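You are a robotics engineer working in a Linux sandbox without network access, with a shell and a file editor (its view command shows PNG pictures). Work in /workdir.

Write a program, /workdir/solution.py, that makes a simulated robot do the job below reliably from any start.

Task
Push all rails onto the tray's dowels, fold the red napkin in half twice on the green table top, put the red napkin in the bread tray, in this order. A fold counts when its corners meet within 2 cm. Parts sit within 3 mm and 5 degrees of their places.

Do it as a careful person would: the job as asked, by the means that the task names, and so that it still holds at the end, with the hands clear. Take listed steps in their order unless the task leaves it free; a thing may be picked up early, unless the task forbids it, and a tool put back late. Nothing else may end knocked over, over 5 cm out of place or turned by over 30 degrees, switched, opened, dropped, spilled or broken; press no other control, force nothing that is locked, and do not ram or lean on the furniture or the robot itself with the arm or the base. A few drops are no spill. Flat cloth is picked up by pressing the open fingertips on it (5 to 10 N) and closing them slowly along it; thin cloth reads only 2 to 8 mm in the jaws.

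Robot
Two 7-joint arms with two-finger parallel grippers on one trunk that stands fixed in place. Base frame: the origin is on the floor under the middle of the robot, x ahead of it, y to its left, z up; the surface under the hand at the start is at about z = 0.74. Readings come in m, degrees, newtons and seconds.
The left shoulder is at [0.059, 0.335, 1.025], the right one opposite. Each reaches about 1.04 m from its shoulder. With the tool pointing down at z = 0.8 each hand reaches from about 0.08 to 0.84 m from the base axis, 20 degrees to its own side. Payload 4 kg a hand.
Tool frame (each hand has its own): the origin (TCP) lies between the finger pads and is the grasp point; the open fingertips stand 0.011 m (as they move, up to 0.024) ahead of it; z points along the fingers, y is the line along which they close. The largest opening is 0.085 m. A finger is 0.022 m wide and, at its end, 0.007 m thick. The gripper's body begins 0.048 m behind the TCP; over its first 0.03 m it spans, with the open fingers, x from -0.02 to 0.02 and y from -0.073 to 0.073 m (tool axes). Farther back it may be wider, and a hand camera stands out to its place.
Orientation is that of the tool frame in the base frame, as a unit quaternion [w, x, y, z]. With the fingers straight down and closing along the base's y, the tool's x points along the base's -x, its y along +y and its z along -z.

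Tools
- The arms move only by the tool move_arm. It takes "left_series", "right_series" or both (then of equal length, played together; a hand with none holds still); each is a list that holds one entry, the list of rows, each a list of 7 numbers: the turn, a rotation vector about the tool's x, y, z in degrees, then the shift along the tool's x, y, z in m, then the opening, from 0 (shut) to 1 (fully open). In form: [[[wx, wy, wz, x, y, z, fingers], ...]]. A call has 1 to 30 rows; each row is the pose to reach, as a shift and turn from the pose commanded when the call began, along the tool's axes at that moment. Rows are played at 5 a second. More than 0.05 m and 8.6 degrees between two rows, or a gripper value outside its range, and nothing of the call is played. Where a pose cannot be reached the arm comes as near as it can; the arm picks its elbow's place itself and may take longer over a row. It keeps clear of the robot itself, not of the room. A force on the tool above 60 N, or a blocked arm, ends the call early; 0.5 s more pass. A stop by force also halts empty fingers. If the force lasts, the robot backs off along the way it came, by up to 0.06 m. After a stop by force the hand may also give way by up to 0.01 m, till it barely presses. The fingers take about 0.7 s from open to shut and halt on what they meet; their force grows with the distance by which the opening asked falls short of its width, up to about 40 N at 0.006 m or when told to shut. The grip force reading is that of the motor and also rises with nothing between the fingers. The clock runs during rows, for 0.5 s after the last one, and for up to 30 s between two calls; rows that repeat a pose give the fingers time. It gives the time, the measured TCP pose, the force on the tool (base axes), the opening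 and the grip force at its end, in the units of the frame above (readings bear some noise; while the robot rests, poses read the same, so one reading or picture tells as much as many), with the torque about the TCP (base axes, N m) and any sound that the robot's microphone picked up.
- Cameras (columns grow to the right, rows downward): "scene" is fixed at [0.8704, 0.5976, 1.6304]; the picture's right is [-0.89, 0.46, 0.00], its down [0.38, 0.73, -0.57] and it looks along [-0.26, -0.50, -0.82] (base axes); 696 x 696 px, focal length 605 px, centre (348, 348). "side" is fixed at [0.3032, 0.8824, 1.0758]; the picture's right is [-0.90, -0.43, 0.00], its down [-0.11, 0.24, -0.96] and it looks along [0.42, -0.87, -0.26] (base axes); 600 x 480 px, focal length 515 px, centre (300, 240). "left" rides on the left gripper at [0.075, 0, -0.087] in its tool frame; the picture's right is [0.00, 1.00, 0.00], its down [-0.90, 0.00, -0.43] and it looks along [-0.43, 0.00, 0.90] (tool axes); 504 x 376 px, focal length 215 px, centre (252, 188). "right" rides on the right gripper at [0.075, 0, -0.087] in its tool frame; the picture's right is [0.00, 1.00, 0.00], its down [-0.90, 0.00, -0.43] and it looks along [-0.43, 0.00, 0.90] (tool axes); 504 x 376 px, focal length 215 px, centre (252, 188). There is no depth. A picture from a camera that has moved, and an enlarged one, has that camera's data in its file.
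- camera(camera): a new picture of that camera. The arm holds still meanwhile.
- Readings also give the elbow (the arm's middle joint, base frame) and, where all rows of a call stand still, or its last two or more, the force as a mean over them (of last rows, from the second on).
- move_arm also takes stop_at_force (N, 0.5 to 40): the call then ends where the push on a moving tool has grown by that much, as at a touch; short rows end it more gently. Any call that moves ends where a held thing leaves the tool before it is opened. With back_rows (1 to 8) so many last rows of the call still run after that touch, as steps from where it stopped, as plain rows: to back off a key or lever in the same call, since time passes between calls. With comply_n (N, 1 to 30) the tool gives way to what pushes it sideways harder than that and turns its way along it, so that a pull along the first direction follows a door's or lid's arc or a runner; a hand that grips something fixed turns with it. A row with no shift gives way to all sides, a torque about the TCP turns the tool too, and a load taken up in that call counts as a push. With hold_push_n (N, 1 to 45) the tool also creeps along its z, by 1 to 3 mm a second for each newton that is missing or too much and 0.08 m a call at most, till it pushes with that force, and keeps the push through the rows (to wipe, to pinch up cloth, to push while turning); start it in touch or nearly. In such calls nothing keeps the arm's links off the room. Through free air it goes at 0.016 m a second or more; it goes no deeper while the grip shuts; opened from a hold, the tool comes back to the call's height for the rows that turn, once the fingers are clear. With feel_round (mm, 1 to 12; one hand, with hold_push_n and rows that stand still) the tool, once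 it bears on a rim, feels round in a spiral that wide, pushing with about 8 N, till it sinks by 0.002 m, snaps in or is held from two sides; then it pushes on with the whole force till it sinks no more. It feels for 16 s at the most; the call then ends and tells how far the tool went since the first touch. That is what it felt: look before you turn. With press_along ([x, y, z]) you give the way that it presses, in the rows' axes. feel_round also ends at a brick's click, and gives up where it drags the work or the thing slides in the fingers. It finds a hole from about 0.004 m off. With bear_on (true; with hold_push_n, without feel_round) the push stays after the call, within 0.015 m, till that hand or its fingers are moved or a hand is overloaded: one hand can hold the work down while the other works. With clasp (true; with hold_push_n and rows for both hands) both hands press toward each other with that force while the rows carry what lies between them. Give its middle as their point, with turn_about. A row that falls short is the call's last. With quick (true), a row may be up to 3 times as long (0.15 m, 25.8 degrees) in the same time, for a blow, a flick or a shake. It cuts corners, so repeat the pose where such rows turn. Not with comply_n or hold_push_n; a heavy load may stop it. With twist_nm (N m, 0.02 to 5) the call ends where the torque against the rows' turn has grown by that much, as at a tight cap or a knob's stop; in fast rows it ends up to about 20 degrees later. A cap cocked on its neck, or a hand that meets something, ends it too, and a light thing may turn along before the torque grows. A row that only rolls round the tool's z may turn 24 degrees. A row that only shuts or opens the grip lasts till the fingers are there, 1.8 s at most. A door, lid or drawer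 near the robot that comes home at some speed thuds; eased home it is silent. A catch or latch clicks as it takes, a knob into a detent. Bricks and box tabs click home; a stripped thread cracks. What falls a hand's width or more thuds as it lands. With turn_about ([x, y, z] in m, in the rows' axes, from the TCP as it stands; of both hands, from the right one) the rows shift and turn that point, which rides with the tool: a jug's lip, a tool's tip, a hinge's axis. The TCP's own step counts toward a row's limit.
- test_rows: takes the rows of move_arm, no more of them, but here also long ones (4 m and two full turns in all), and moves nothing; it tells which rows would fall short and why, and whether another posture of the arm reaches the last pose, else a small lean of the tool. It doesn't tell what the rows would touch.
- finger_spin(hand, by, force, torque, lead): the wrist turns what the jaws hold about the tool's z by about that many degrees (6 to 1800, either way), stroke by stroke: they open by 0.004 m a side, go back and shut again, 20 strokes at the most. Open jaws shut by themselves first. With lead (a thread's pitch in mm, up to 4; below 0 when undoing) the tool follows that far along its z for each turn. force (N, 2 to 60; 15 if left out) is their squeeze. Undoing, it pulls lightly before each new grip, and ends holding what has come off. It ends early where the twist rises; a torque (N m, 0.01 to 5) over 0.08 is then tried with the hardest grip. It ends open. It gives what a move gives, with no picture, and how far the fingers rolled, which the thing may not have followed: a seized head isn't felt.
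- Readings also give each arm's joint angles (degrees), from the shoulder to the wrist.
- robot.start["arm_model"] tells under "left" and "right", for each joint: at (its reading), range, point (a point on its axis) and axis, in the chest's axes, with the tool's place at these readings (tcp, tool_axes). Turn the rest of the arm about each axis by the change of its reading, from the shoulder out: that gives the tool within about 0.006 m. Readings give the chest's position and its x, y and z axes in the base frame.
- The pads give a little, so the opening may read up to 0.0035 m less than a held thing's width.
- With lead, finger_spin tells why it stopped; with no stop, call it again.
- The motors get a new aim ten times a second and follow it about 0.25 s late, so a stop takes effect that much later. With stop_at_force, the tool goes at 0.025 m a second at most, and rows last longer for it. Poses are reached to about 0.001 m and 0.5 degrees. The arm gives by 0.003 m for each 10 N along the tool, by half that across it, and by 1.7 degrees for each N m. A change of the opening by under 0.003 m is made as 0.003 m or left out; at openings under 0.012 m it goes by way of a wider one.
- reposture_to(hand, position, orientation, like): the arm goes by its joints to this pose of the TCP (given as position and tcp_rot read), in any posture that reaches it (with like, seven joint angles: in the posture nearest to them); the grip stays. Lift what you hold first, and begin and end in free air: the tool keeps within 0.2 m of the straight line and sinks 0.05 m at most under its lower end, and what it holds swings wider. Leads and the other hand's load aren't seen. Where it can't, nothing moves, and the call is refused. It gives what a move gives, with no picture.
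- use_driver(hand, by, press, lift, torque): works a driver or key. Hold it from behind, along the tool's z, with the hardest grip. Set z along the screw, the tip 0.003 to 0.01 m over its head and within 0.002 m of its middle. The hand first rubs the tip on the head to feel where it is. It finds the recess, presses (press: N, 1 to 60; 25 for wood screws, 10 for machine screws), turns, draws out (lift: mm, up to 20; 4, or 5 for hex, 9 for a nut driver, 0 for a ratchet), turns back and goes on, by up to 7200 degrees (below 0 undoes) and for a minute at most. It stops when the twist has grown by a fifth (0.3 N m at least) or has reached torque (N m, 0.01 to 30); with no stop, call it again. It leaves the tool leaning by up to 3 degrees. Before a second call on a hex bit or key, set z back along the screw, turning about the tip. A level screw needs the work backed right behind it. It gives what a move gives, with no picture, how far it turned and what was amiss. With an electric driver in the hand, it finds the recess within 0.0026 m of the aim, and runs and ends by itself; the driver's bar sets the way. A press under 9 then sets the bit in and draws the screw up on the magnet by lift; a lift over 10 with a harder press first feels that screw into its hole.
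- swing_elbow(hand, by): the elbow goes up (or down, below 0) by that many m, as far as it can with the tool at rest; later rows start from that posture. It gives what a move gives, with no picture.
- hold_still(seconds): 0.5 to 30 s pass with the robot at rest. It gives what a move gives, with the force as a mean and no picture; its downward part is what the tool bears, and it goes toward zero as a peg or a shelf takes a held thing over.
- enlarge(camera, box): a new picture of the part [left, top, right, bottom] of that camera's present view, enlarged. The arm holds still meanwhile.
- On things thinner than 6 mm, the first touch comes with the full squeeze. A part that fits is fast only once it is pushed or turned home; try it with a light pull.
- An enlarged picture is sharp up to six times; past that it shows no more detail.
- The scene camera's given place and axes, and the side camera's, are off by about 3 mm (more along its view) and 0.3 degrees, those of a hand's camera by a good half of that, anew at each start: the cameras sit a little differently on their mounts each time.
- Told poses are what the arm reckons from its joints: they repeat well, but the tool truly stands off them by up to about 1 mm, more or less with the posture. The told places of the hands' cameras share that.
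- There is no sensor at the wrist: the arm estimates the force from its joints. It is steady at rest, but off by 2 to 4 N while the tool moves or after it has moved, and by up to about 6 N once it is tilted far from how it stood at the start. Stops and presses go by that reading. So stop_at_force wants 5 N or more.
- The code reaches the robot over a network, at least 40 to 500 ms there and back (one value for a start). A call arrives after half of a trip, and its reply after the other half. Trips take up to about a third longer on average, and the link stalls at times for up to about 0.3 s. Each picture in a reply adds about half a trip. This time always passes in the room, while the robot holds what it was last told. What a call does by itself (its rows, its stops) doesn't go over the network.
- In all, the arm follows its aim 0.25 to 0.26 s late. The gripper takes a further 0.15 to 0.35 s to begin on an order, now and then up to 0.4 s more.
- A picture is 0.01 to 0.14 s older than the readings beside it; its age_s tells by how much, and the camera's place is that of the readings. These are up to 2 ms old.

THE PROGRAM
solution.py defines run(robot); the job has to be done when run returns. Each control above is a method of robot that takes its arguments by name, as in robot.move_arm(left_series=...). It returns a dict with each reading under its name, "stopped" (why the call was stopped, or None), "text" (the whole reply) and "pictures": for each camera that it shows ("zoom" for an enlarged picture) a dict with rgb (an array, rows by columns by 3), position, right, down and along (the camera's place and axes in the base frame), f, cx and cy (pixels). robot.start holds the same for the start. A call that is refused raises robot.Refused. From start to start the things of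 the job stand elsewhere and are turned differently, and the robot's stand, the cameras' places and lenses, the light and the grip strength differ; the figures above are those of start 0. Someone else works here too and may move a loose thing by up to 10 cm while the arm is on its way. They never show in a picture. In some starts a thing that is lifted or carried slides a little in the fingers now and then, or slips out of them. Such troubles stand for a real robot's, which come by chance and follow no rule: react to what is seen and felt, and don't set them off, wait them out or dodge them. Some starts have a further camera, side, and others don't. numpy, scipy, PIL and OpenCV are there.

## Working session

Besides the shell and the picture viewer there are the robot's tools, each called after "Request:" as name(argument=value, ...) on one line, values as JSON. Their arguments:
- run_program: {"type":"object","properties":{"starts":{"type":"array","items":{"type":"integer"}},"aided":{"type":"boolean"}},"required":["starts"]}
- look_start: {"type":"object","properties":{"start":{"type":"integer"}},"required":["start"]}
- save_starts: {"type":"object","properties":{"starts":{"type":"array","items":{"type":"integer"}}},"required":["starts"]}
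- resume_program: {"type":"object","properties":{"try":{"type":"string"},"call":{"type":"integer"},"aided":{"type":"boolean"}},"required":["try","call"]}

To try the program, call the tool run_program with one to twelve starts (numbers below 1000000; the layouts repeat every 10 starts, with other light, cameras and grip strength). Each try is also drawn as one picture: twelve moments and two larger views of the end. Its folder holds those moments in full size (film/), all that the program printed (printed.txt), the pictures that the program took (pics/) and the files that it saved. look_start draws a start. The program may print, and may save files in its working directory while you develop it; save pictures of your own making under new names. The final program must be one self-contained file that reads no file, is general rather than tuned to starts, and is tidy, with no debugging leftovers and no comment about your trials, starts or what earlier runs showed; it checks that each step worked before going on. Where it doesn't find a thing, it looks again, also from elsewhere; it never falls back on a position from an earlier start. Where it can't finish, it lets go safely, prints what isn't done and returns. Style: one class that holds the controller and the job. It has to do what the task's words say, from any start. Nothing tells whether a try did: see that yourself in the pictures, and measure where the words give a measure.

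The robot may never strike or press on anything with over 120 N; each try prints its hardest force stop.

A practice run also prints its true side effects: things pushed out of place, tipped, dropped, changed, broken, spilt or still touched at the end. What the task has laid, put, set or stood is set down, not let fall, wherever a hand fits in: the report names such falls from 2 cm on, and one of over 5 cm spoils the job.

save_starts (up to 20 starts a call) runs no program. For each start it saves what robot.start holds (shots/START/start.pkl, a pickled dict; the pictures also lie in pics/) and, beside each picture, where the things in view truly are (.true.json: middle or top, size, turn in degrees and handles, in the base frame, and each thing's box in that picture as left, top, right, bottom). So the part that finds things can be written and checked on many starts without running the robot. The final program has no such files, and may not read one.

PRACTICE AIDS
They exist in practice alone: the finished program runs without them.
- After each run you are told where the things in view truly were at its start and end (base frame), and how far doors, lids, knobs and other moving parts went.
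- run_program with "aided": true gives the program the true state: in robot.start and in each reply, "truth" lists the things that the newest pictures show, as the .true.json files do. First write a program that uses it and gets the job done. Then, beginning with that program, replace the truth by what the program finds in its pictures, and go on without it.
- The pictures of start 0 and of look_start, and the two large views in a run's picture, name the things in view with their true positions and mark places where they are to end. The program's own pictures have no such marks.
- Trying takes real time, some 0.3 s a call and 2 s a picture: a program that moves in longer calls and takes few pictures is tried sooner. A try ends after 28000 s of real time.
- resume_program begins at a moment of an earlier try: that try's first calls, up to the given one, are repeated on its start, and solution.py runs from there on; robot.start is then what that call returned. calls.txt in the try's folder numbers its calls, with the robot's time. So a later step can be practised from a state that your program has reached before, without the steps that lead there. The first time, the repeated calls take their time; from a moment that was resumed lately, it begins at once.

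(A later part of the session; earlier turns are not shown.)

View /tmp/m.png

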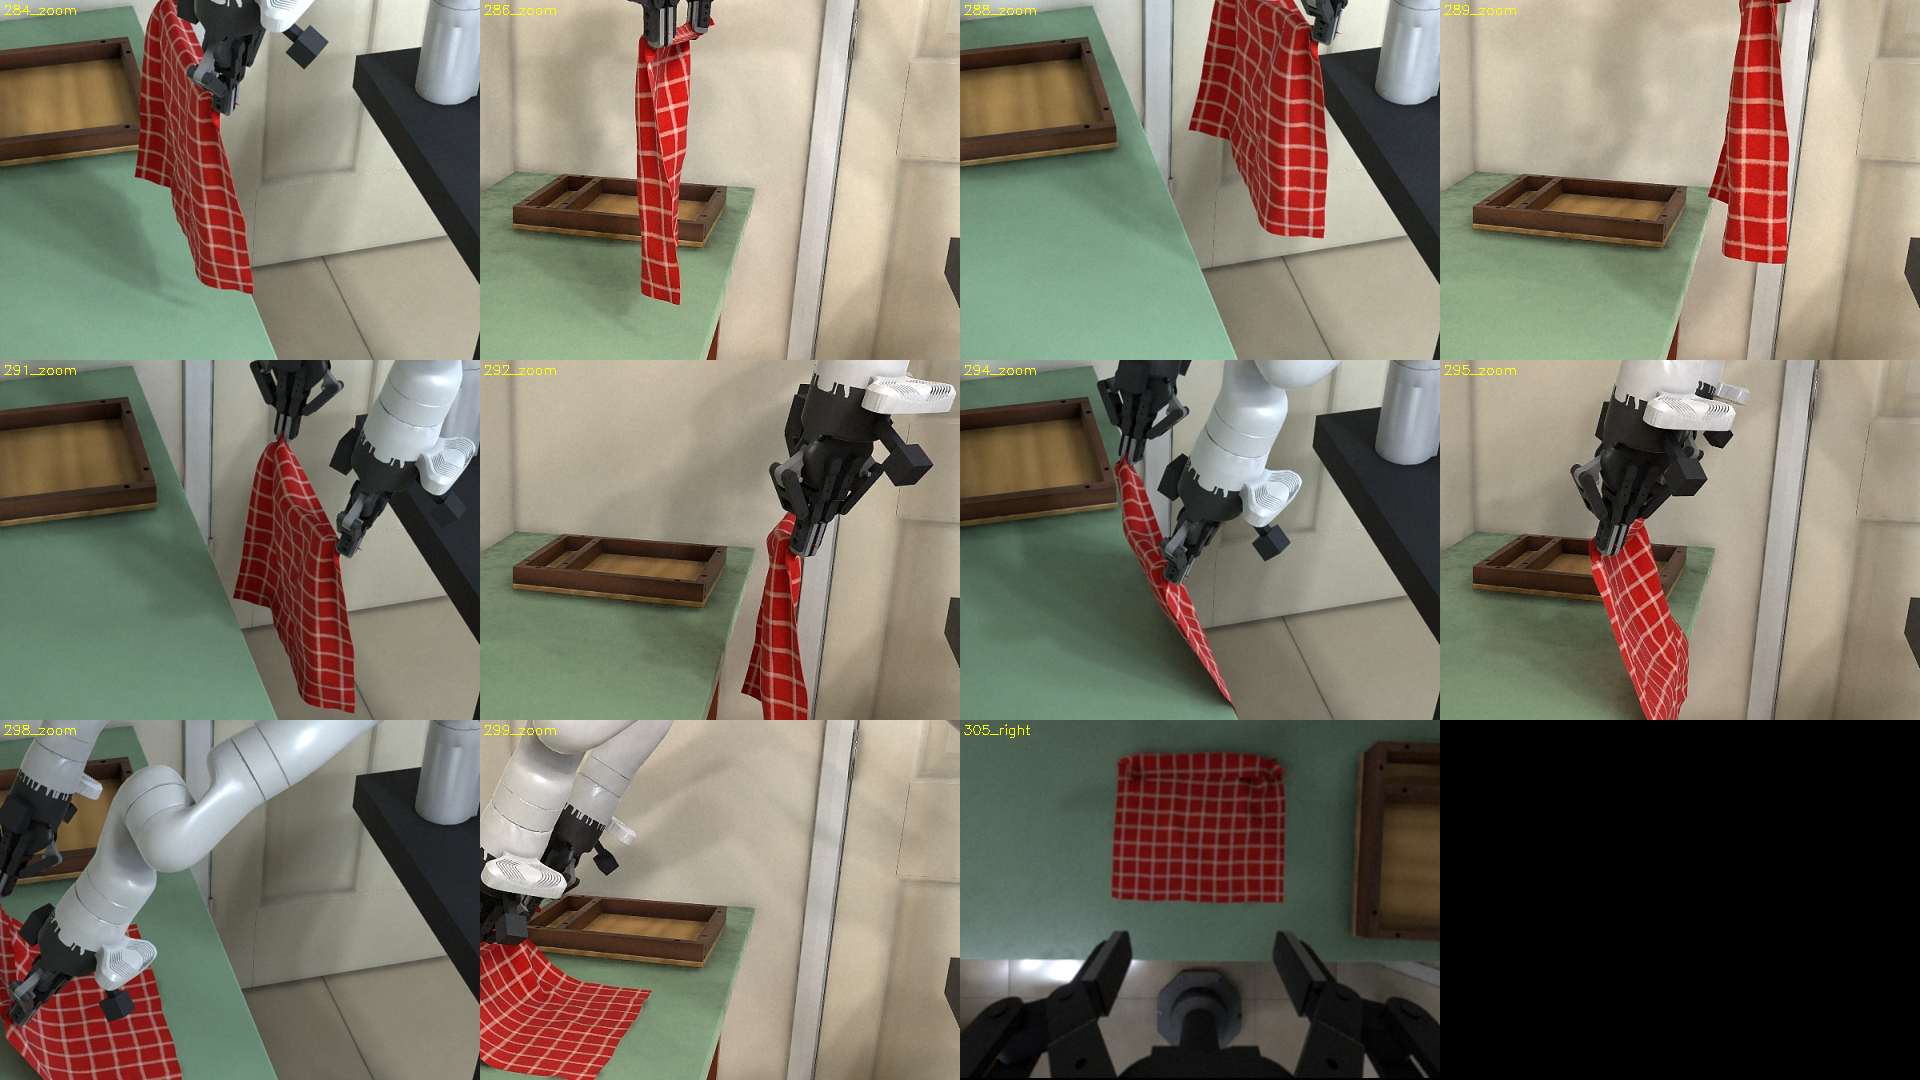

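```bash
cd /workdir && wc -l src/*.py && cat dev/x1.py
```

```text
  195 src/a_head.py
  113 src/b_motion.py
  241 src/c_vision.py
  534 src/d_rails.py
  430 src/e_cloth.py
   53 src/probe_base.py
   34 src/z_run.py
 1600 total
def _zoom(job, cam="scene", at=(0.5, 0.0, 0.92), r=0.3):
    c = _cams.get(cam) or _cams.setdefault(cam, job.robot.camera(camera=cam)["pictures"][cam])
    u = project({k: np.asarray(v) for k, v in c.items()}, np.array(at)); H, W = np.shape(c["rgb"])[:2]
    h = c["f"] * r / np.linalg.norm(np.array(c["position"]) - at)
    job.robot.enlarge(camera=cam, box=[int(max(0, u[0] - h)), int(max(0, u[1] - 0.75 * h)), int(min(W - 1, u[0] + h)), int(min(H - 1, u[1] + 0.75 * h))])
_cams = {}
def _show(job, say):
    _zoom(job); print("  ", say); _napkin(job, "  ")
    try: _zoom(job, "side")
    except job.robot.Refused: pass
def _draw_in(self):
    _show(self, "stretched")
    self.carry(self.bench, [(0.0, 0.4, 0), (-0.11, 0.4, 0)], step=0.035, settle=2); _show(self, "before")
    self.carry(self.bench, [(-0.11, 0.2, 10)], step=0.035, settle=1); _show(self, "lowered")
    self.carry(self.bench, [(0.047, 0.19, 15)], step=0.035); _show(self, "on edge")
    self.carry(self.bench, [(0.147, 0.17, 20), (0.28, 0.11, 30)], step=0.035); _show(self, "in")
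Job.draw_in = _draw_in
def _main(job):
    view = job.view_napkin()
    job.spread(job.pinch_plans(view)[0])
    job.view_napkin()
```

```bash
cd /workdir && cat src/e_cloth.py
```

```text
    # ------------------------------------------------------------------ seeing the napkin

    @staticmethod
    def cloth_at(view, points):
        """At a 2-D array of points: 1 where a view shows cloth, -1 where none, 0 where it is blind."""
        return sample(np.where(view["gripper"], 0, 2 * view["napkin"] - 1), project(view, points))

    def view_napkin(self):
        """A picture from straight above the napkin's near edge; notes the cells that it covers."""
        for aside in (0.0, 0.0, -0.2, 0.0, 0.2, 0.0, 0.0):
            if self.napkin is None:
                views = self.survey(aside)
            else:
                hand, other = HANDS if self.napkin[1] > 0.12 else HANDS[::-1]
                above = np.r_[min(self.napkin[0], 0.7) - 0.012, self.napkin[1], self.table_z + 0.275]
                self.travel({hand: [self.rise(hand, 0.13), Way(above, tool(0, 25), 1.0)],
                             other: self.lookout(other)}, settle=1)
                views = [self.look(hand)]
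            cloth = morph(self.mapped(views, "napkin", 0.003) > 0, cv2.MORPH_OPEN, 2)
            self.cover = largest(cloth & morph(self.table, cv2.MORPH_DILATE, 25))
            points, expected = self.grid[self.cover], self.napkin
            self.napkin = np.r_[points[:, 0].min(), points[:, 1].mean()] if len(points) > 1000 else None
            if (expected is not None and self.napkin is not None
                    and (np.abs(self.napkin - expected) < [0.025, 0.06]).all()):
                return views[0]
        raise Setback("the napkin is not in view")

    def measure_bench(self):
        """The frame in which the napkin is worked: on the table's near edge, clear of the tray."""
        self.travel({"left": self.lookout("left"),
                     "right": [self.rise("right", 0.13),
                               Way(np.array([0.49, 0.0, self.table_z + 0.25]), tool(0, 25), 1.0)]}, settle=1)
        view = self.look("right")
        x, y = np.meshgrid(np.arange(0.4, 0.65, 0.0005), np.arange(-0.1, 0.35, 0.005))
        green = sample(view["green"], project(view, np.stack([x, y, np.full_like(x, self.table_z)], -1)))
        step = np.diff(cv2.blur(cv2.blur(green, (21, 1)), (21, 1)), axis=1)
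        clear = step.max(1) > 0.04
        x, y = x[0, np.argmax(step, axis=1)][clear], y[clear, 0]
        if len(x) < 15:
            raise Setback("the table's edge cannot be made out")
        line = cv2.fitLine(np.float32(np.c_[x, y] * 1000), cv2.DIST_HUBER, 0, 0.01, 0.01).ravel()
        slope, y = line[0] / line[1], max(0.0, box_points(self.tray, *TRAY_SIZE[:2])[:, 1].max() + 0.21)
        self.bench = Pose(np.array([line[2] / 1000 + slope * (y - line[3] / 1000), y, self.table_z]),
                          turn(UP, -np.degrees(np.arctan(slope))))

    def fit_corner(self, view, point, inward, search):
        """The square corner near a point; `inward` is the heading of its bisector.

        Tells how well the outline fits, and how well the stripes of one of the napkin's own corners.
        """
        point = np.r_[point[:2], self.table_z + 0.002]
        for step, swing in ((search / 6, 4.0), (0.001, 1.5)):
            along, off = np.meshgrid(np.linspace(0.004, 0.036, 9), np.array([-3, -1.2, 1.2, 3]) * step)
            marks = np.stack([np.r_[along, off], np.r_[off, along], np.zeros((8, 9))], -1).reshape(-1, 3)
            places = point + step * np.c_[np.indices((13, 13)).reshape(2, -1).T - 6, np.zeros(169)]
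            headings = inward + swing * np.arange(-4, 5)
            cloth = self.cloth_at(view, np.vstack([places[:, None] + marks @ turn(UP, heading - 45).T
                                                   for heading in headings]))
            scores = (cloth * np.sign(marks[:, :2].min(1))).mean(1)
            best = int(np.argmax(scores))
            point, inward = places[best % 169], headings[best // 169]
        inside = np.stack([*np.meshgrid(*[np.arange(0.002, 0.052, 0.001)] * 2), np.zeros((50, 50))], -1)
        stripes = np.exp(-(wrap(inside[..., :2] - STRIPE, STRIPE_PITCH) / 0.003) ** 2).max(-1)
        redness = sample(view["redness"], project(view, point + inside @ turn(UP, inward - 45).T))
        pattern = cv2.matchTemplate(-redness, np.float32(stripes[4:-4, 4:-4]), cv2.TM_CCOEFF_NORMED).max()
        return Corner(point, inward, scores[best], pattern)

    def trace_outline(self):
        """Points round the napkin; for each, the share of cloth about it and the heading to that cloth."""
        ring = max(cv2.findContours(self.cover.astype(np.uint8), cv2.RETR_EXTERNAL, cv2.CHAIN_APPROX_NONE)[0],
                   key=len)[:, 0]
        kernel, offsets = disc(10) / disc(10).sum(), np.indices((21, 21)) - 10
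        share, x, y = (cv2.filter2D(np.float32(self.cover), -1, kernel * weight)[ring[:, 1], ring[:, 0]]
                       for weight in (1, *offsets))
        points = self.grid[ring[:, 1], ring[:, 0]] + self.table_z * UP
        return points, share, np.degrees(np.arctan2(y, x))

    def outline_tips(self, bluntest):
        """The places where the napkin's outline stands out, the sharpest first."""
        points, share, inward = self.trace_outline()
        tips = []
        for i in np.argsort(share):
            if share[i] < bluntest and all(np.linalg.norm(points[i] - tip.p) > 0.025 for tip in tips):
                tips.append(Corner(points[i], inward[i]))
        return tips

    def own_corners(self, view):
        """The napkin's own corners that lie flat and free, the clearest first."""
        corners = (self.fit_corner(view, tip.p, tip.inward, 0.012) for tip in self.outline_tips(0.42))
        return sorted((corner for corner in corners if corner.fit > 0.8 and corner.pattern > 0.45),
                      key=lambda corner: -corner.pattern)

    def hem_likeness(self, view, points, inward):
        """Along the outline, how clearly the stripe that borders a hem runs beside it."""
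        depths = np.arange(0.003, 0.031, 0.001)
        lines = points[:, None] + 0.002 * UP + depths[:, None] * np.array([*map(level, inward)])[:, None]
        redness = uniform_filter1d(sample(view["redness"], project(view, lines)), 17, axis=0, mode="wrap")
        stripe = redness[:, np.abs(depths - STRIPE + 0.001) < 0.005].min(1)
        flanks = np.minimum(redness[:, :4].max(1), redness[:, depths > STRIPE + 0.009].min(1))
        return np.clip((flanks - stripe - 0.05) / 0.2, 0, 1)

    def hem_ends(self, view, corner):
        """Along both hems from a corner: the length that is seen, and the tip in which it ends."""
        points, share, inward = self.trace_outline()
        likeness = self.hem_likeness(view, points, inward) - np.clip(5 * (share - 0.6), 0, 1)
        start = np.argmin(np.linalg.norm(points - corner.p, axis=1))
        for sense in (1, -1):
            walk = (start + sense * np.arange(0, len(points) // 2, 3)) % len(points)
            steps = np.r_[0, np.linalg.norm(np.diff(points[walk], axis=0), axis=1)]
            merit = np.cumsum(steps * (likeness[walk] - 0.25)) - 0.15 * share[walk]
            fitting = (np.cumsum(steps) < NAPKIN) & (np.linalg.norm(points[walk] - corner.p, axis=1) > 0.14)
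            if fitting.any():
                i = walk[fitting][np.argmax(merit[fitting])]
                yield merit[fitting].max(), corner, Corner(points[i], inward[i])

    def lies_open(self, view):
        """Whether the napkin lies spread out, with both corners of its near hem flat and free."""
        ends = self.next_hem(0)
        corners = [] if ends is None else self.own_corners(view)
        return bool(corners) and all(min(np.linalg.norm(corner.p - end) for corner in corners) < 0.02
                                     for end in ends)

    def next_hem(self, folds):
        """The left and right end of the hem to grip next; None unless the shape fits so many folds."""
        points = self.grid[self.cover][:, :2]
        rectangle = cv2.minAreaRect(np.float32(points))
        box, hems = np.c_[cv2.boxPoints(rectangle), np.full(4, self.table_z)], []
        for ends in permutations(box, 2):
            hem = hem_between(*ends)
            size = np.linalg.norm(ends[0] - ends[1]), 2 * hem.R[:, 0] @ (box.mean(0) - hem.p)
            if (all(least < side < most for side, (least, most) in zip(size, SHAPES[folds]))
                    and len(points) * CELL ** 2 > 0.85 * np.prod(size) and (folds == 1 or hem.R[0, 0] > 0.7)):
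                hems.append(ends)
        return max(hems, key=lambda ends: hem_between(*ends).R[:, 0] @ level(20), default=None)

    def check_cloth(self, hand, point):
        """Make sure, by a hand's camera, that the cloth about a point still lies as it was seen."""
        near = np.linalg.norm(self.grid[..., :2] - point[:2], axis=-1) < 0.05
        seen = self.cloth_at(self.look(hand), self.grid[near][None] + (self.table_z + 0.004) * UP)[0]
        inside, outside = (part.sum() / max(np.abs(part).sum(), 1)
                           for part in (seen[self.cover[near]], seen[~self.cover[near]]))
        if inside < 0.5 or outside > -0.4:
            raise Setback("the napkin is no longer where it was seen")

    # ------------------------------------------------------------------ handling the napkin

    @staticmethod
    def hem_ways(frame, hold, places):
        """Ways for hands that hold a hem, through places: its x and z in a frame, lean, opening."""
        def way(grip, x, z, lean, opening=None):
            R = frame.R @ turn([0, -1, 0], lean) @ grip.R
            return Way(frame.p + frame.R @ (grip.p + [x, 0, z]) - TIP * R[:, 2], R, opening)

        return {hand: [way(grip, *place) for place in places] for hand, grip in hold.items()}

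    def carry(self, frame, places, **options):
        """Move the held hem through places, and make sure that it is still held."""
        self.travel(self.hem_ways(frame, self.hold, places), **options)
        if min(map(self.gap, self.hold)) < EMPTY:
            raise Setback("the napkin has " + SLIPPED)

    def release(self, frame, places, **options):
        paths, self.hold = self.hem_ways(frame, self.hold, places), {}
        self.play(paths, **options)
        self.napkin = frame.p[:2] + [places[0][0], 0]

    def touch(self, hands, depth):
        """Lower fingertips that are within `depth` of the cloth until they bear on it."""
        if not self.play({hand: [Way(self.aim[hand].p - (depth + 0.01) * UP)] for hand in hands},
                         step=0.005, stop_at_force=6):
            raise Setback("the fingers felt nothing under them")

    def pinch_pose(self, hand, corner):
        """The pose that pinches a corner across its bisector, leaning as little as reach allows."""
        heading = wrap(corner.inward + 180 + 10 * SIDE[hand]) - 10 * SIDE[hand]
        if not -185 < heading * SIDE[hand] < 135:
            heading -= 180 * np.sign(heading)
        spot = corner.p + 0.022 * level(corner.inward)
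        for lean in (0, 15, -15, 30, -30, 40, -40) if spot[0] > self.bench.p[0] + 0.015 else ():
            R = tool(heading, lean)
            p = spot - TIP * R[:, 2]
            if self.spare_reach(hand, p + 0.075 * UP, R) > 0:
                return Pose(p, R)
        return None

    def pinch(self, plan):
        """Press the open fingertips on each hand's corner, then close them slowly along the cloth."""
        poses = {hand: self.pinch_pose(hand, corner) for hand, corner in plan.items()}
        self.travel({hand: [self.rise(hand, 0.11), Way(poses[hand].p + 0.075 * UP, poses[hand].R, 0.55)]
                     if hand in plan else self.lookout(hand) for hand in HANDS}, settle=1)
        for hand, corner in plan.items():
            self.check_cloth(hand, corner.p)
            clear = 0.05 if self.inside_tray(corner.p, 0.04) else 0.018
            self.move(hand, poses[hand].p + clear * UP)
            self.touch([hand], clear)
        for hand, (_, R) in poses.items():
            self.move(hand, opening=0.0, rows=10, hold_push_n=8, press_along=[*map(float, -R[2])])
            if self.gap(hand) < EMPTY:
                raise Setback("the pinch caught no cloth")

    def draw_in(self):
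        """Hang the held hem before the table and draw the cloth in over the edge, which lays it flat."""
        self.carry(self.bench, [(-0.073, 0.32, 10), (-0.063, 0.25, 10), (0.047, 0.24, 15),
                                (0.147, 0.2, 20), (0.28, 0.11, 30)], step=0.035)

    def lay_out(self):
        """Lay the hanging napkin out at full length and let go of it."""
        x, lean = (0.32, 30) if len(self.hold) == 2 else (0.37, 40)
        self.draw_in()
        self.carry(self.bench, [(x, 0.02, lean)], step=0.03)
        self.release(self.bench, [(x, 0.02, lean, 0.5), (x - 0.02, 0.1, lean)], rows=3)
        self.napkin = self.bench.p[:2] + [0.1, 0]

    def pinch_plans(self, view):
        """Corners for the hands to hang the napkin from, those most likely to open it first."""
        def span(pair):
            return np.linalg.norm(pair[0].p - pair[1].p)

        corners, tips = self.own_corners(view), self.outline_tips(0.52)
        pairs = sorted((pair for pair in combinations(corners, 2) if 0.14 < span(pair) < NAPKIN + 0.012),
                       key=span, reverse=True)
        hems = [hem for corner in corners for hem in self.hem_ends(view, corner)]
        pairs += [hem[1:] for hem in sorted(hems, key=lambda hem: -hem[0])]
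        pairs += sorted((pair for pair in combinations(tips[:6], 2) if 0.14 < span(pair) < NAPKIN),
                        key=span, reverse=True)
        plans = [dict(zip(HANDS, sorted(pair, key=lambda corner: -corner.p[1]))) for pair in pairs]
        plans += [{HANDS[int(corner.p[1] < 0)]: corner} for corner in corners + tips]
        return [plan for plan in plans if all(self.pinch_pose(*item) for item in plan.items())]

    def spread(self, plan):
        """Hang the napkin from its pinched corners, draw it taut between them and lay it out."""
        self.pinch(plan)
        half = min(0.1, np.linalg.norm(np.ptp([self.aim[hand].p for hand in plan], axis=0)) / 2)
        self.hold = {hand: Pose(np.array([0.02, half * SIDE[hand], 0]),
                                tool(135 * SIDE[hand], 10, -90 * SIDE[hand])) for hand in plan}
        self.play({hand: [Way(self.aim[hand].p + 0.12 * UP)] for hand in plan}, step=0.04)
        self.carry(self.bench, [(0.04, 0.34, 0)], step=0.04, settle=1)
        if len(plan) == 2:
            before = self.aim["left"].p - self.aim["right"].p
            self.play({hand: [Way(self.aim[hand].p + (0.152 - half) * SIDE[hand] * self.bench.R[:, 1])]
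                       for hand in HANDS}, step=0.005, stop_at_force=6)
            self.aim = {hand: self.pose(hand) for hand in HANDS}
            gained = (self.aim["left"].p - self.aim["right"].p - before) @ self.bench.R[:, 1]
            for hand, grip in self.hold.items():
                grip.p[1] += SIDE[hand] * (gained - 0.014) / 2
        self.lay_out()

    def drag(self, hem, x):
        """Press on the napkin and slide it until its hem lies along the table's edge, x inside it."""
        goal = compose(self.bench, Pose(np.array([x, 0, 0]), np.eye(3)))
        angle = wrap(heading_of(goal.R[:, 0]) - heading_of(hem.R[:, 0]))
        if self.folds == 0:
            presses, opening = {hand: [0.06, 0.12 * SIDE[hand], 0] for hand in HANDS}, 0.5
        else:
            ahead = 0.06 if x < 0 else NAPKIN / 2 / self.folds
            presses, opening = {HANDS[int(hem.p[1] < 0.03)]: [ahead, 0, 0]}, 1.0
        R, places = tool(-angle / 2, 10), {hand: hem.p + hem.R @ presses[hand] for hand in presses}
        self.travel({hand: [self.rise(hand, 0.1), Way(places[hand] + 0.08 * UP, R, opening),
                            Way(places[hand] + 0.04 * UP)]
                     if hand in presses else self.lookout(hand) for hand in HANDS})
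        self.touch(presses, 0.03)
        paths = {}
        for hand in presses:
            start = self.aim[hand].p - 0.002 * UP
            end = np.r_[compose(goal, compose(inverse(hem), self.aim[hand])).p[:2], start[2]]
            parts = np.linspace(0, angle, int(abs(angle) / 8) + 2)[int(self.folds == 0):]
            paths[hand] = [Way(start), *(Way(end, turn(UP, part) @ R) for part in parts), Way()]
        self.play(paths, step=0.015)
        self.play({hand: [Way(self.aim[hand].p + 0.07 * UP)] for hand in presses})
        self.napkin = goal.p[:2]

    def scoop(self, hem, width, grips, splay):
        """Grip an overhanging hem by its faces: one finger lifts it, the other closes on it from above.

        `grips` gives each hand's place along the hem.
        """
        def jaws(x, z, opening):
            """The place that puts the lower fingertip at x and z."""
            across, back = opening * JAW / 2, 0.013 * opening ** 2
            return x + (across + back) * np.sqrt(0.5), z + (across - back) * np.sqrt(0.5), 45, opening

        middle = compose(inverse(self.bench), hem).p[1]
        hold = {hand: Pose(np.array([0, middle + y, 0]), tool(90 * SIDE[hand], -splay))
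                for hand, y in grips.items()}
        paths = self.hem_ways(self.bench, hold, [jaws(-0.035, 0.06, 0.9)])
        self.travel({hand: [self.rise(hand, 0.11), *paths[hand]] if hand in hold else self.lookout(hand)
                     for hand in HANDS}, settle=1)
        for hand in hold:
            self.check_cloth(hand, hem.p + SIDE[hand] * width / 2 * hem.R[:, 1])
        self.travel(self.hem_ways(self.bench, hold, [jaws(-0.03, -0.03, 0.9)]))
        under = [jaws(x, z, 0.9) for x, z in ((-0.001, -0.03), (-0.001, -0.002), (0.003, 0.003))]
        self.play(self.hem_ways(self.bench, hold, under), step=0.012, settle=1)
        self.play(self.hem_ways(self.bench, hold, [jaws(0.003, 0.003, opening)
                                                   for opening in np.linspace(0.75, 0, 6)]), settle=1)
        if min(map(self.gap, hold)) < 2 * EMPTY:
            raise Setback("the jaws did not close on the hem")
        frame = compose(inverse(hem), self.bench)
        self.hold = {hand: compose(frame, Pose(grip.p + [0.003, 0, 0], grip.R)) for hand, grip in hold.items()}
        self.carry(hem, [(0.0, 0.04, 45)], step=0.02)

    def lower_hem(self, guess, width, search):
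        """The frame of the hem that lies on the table below the held one, by both hands' cameras."""
        corners = [self.fit_corner(self.look(hand), guess.p + SIDE[hand] * width / 2 * guess.R[:, 1],
                                   heading_of(guess.R[:, 0]) - 45 * SIDE[hand], search) for hand in HANDS]
        if (min(corner.fit for corner in corners) < 0.5
                or abs(np.linalg.norm(corners[0].p - corners[1].p) - width) > 0.02):
            raise Setback("the lower edge does not lie flat")
        return hem_between(*(np.r_[corner.p[:2], self.table_z] for corner in corners))

    def fold(self, hem, width):
        """Hang the napkin from a hem, lay its lower half down and bring the hem onto the lower edge.

        The way back follows the line on which the upper layer hangs slack and drags nothing.
        """
        splay = 13 if self.folds else -150 * self.bench.p[1]
        self.scoop(hem, width, {hand: SIDE[hand] * (width / 2 - 0.024) for hand in HANDS}, splay)
        self.carry(self.bench, [(0.017, 0.2, 25), (-0.033, 0.32, 10)], step=0.04)
        self.draw_in()
        lower = compose(self.bench, Pose(np.array([0.06, 0, 0]), np.eye(3)))
        self.carry(lower, [(0.135, 0.15, 10)], step=0.025, settle=1)
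        lower = self.lower_hem(lower, width, 0.042)
        self.carry(lower, [(0.115, 0.145, 25), (0.065, 0.095, 35)], step=0.025, settle=1)
        lower = self.lower_hem(lower, width, 0.021)
        lower = Pose(lower.p + lower.R @ SHEAR * self.folds, lower.R)
        low = 0.019 if self.folds else 0.016
        self.carry(lower, [(0.05, 0.078, 45), (0.016, 0.042, 45), (0.004, low, 45)], step=0.015, settle=1)
        self.release(lower, [(0.004, low, 45, 0.17)] * 3 + [(-0.036, low + 0.012, 45), (-0.041, 0.1, 45)],
                     step=0.015)
        self.view_napkin()
        ends = self.next_hem(self.folds + 1)
        if ends is None or np.ptp(self.grid[self.cover] @ lower.R[:, 0]) > NAPKIN / 2 + 0.011:
            raise Setback("the fold's corners do not meet")
        self.folds += 1

    def compartment(self):
        """The frame on the floor of the napkin's compartment, its x away from the robot."""
        return Pose(self.tray.p + self.tray.R @ [TRAY_INSIDE, 0, TRAY_SIZE[2] / 2],
                    turn(UP, wrap(heading_of(self.tray.R[:, 0]), 180)))

    def inside_tray(self, points, margin):
        frame = self.compartment()
        return (np.abs((points - frame.p) @ frame.R)[..., :2] < np.add([0.111, 0.116], margin)).all(-1)

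    def lies_in_tray(self, view):
        """Whether a view from above shows the napkin in its compartment, and still folded."""
        if not self.on_tray(np.r_[self.napkin, self.table_z]):
            return False
        self.track_tray([view], 0.02)
        points = self.grid[largest(self.mapped([view], "napkin", TRAY_TOP + 0.004) > 0)]
        sides = cv2.minAreaRect(np.float32(points[:, :2]))[1]
        return self.inside_tray(points, 0.02).mean() > 0.95 and 0.125 < min(sides) and max(sides) < 0.19

    def lay_packet(self, frame):
        """Lay the hanging, folded napkin down about a frame's origin and let go of it."""
        self.carry(frame, [(0.062, 0.2, 15), (0.062, 0.15, 15)], step=0.04, settle=1)
        self.carry(frame, [(0.017, 0.11, 20), (-0.073, 0.018, 32)], step=0.02, settle=1)
        self.release(frame, [(-0.073, 0.018, 32, 0.25)] * 3 + [(-0.11, 0.078, 32)], step=0.015)

    def put_in_tray(self, hem, width):
        self.scoop(hem, width, {"right": 0.02}, 0)
        self.carry(hem, [(0.08, 0.21, 15)], step=0.035)
        for _ in range(3):
            frame = self.compartment()
            self.carry(frame, [(0.062, 0.2, 15)], step=0.04, settle=1)
            view = self.look("right")
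            if not self.track_tray([view], 0.02):
                self.find_tray([view, self.look("scene")])
            if np.linalg.norm(self.compartment().p - frame.p) < 0.01:
                return self.lay_packet(self.compartment())
        raise Setback("the tray cannot be made out")

    def let_go_of_napkin(self):
        """Lay down cloth that is still held, and open and raise the hands."""
        self.aim = {hand: self.pose(hand) for hand in HANDS}
        self.hold = {hand: grip for hand, grip in self.hold.items() if self.gap(hand) >= EMPTY}
        if self.hold and min(self.aim[hand].p[2] for hand in self.hold) > self.table_z + 0.08:
            for hand in set(HANDS) - set(self.hold):
                self.travel({hand: self.lookout(hand)})
            if self.folds == 2:
                self.lay_packet(compose(self.bench, Pose(np.array([0.13, 0, 0]), np.eye(3))))
            else:
                self.lay_out()
        self.hold = {}
        paths = {hand: [Way(p + 0.003 * UP, opening=max(self.opening[hand], 0.4)),
                        Way(p + 0.003 * UP - R[:, 2] * [0.056, 0.056, 0.016])]
                 for hand, (p, R) in self.aim.items() if p[2] < self.table_z + 0.08}
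        if paths:
            self.play(paths, step=0.015, rows=3)

    def work_hem(self, view, ends):
        """Bring a hem over the table's edge, or, once it is there, fold or carry the napkin by it."""
        heading = heading_of(hem_between(*ends).R[:, 0])
        ends = np.array([[*self.fit_corner(view, end, heading - 45 * side, 0.012).p[:2], self.table_z]
                         for end, side in zip(ends, (1, -1))])
        hem, width = hem_between(*ends), np.linalg.norm(ends[0] - ends[1])
        x, y, _ = ((ends - self.bench.p) @ self.bench.R).T
        if np.abs(x + OVERHANG - 0.001).max() < 0.006 and abs(y.mean()) < 0.02 and y[0] > y[1]:
            (self.fold if self.folds < 2 else self.put_in_tray)(hem, width)
        elif x.min() > 0 and hem.R[:, 0] @ self.bench.R[:, 0] > np.cos(np.radians(15)):
            self.drag(hem, -OVERHANG)
        else:
            self.drag(hem, 0.035)

    def fold_and_place_napkin(self):
        """Look at the napkin and do what its state calls for, until it lies folded in the tray."""
        failures = 0
        for _ in range(45):
            try:
                self.let_go_of_napkin()
                if self.bench is None:
                    self.view_tray()
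                    self.measure_bench()
                view = self.view_napkin()
                if self.folds == 2 and self.lies_in_tray(view):
                    return
                if self.folds is None or self.next_hem(self.folds) is None:
                    self.folds = 0 if self.lies_open(view) else None
                if self.folds is not None:
                    self.work_hem(view, self.next_hem(self.folds))
                else:
                    plans = self.pinch_plans(view)
                    if not plans:
                        raise Setback("the napkin lies out of reach")
                    self.spread(plans[failures // 2 % len(plans)])
                failures = 0
            except Setback as setback:
                print("Once more:", setback)
                failures += 1
        raise Setback("the napkin does not lie folded in the tray")
```

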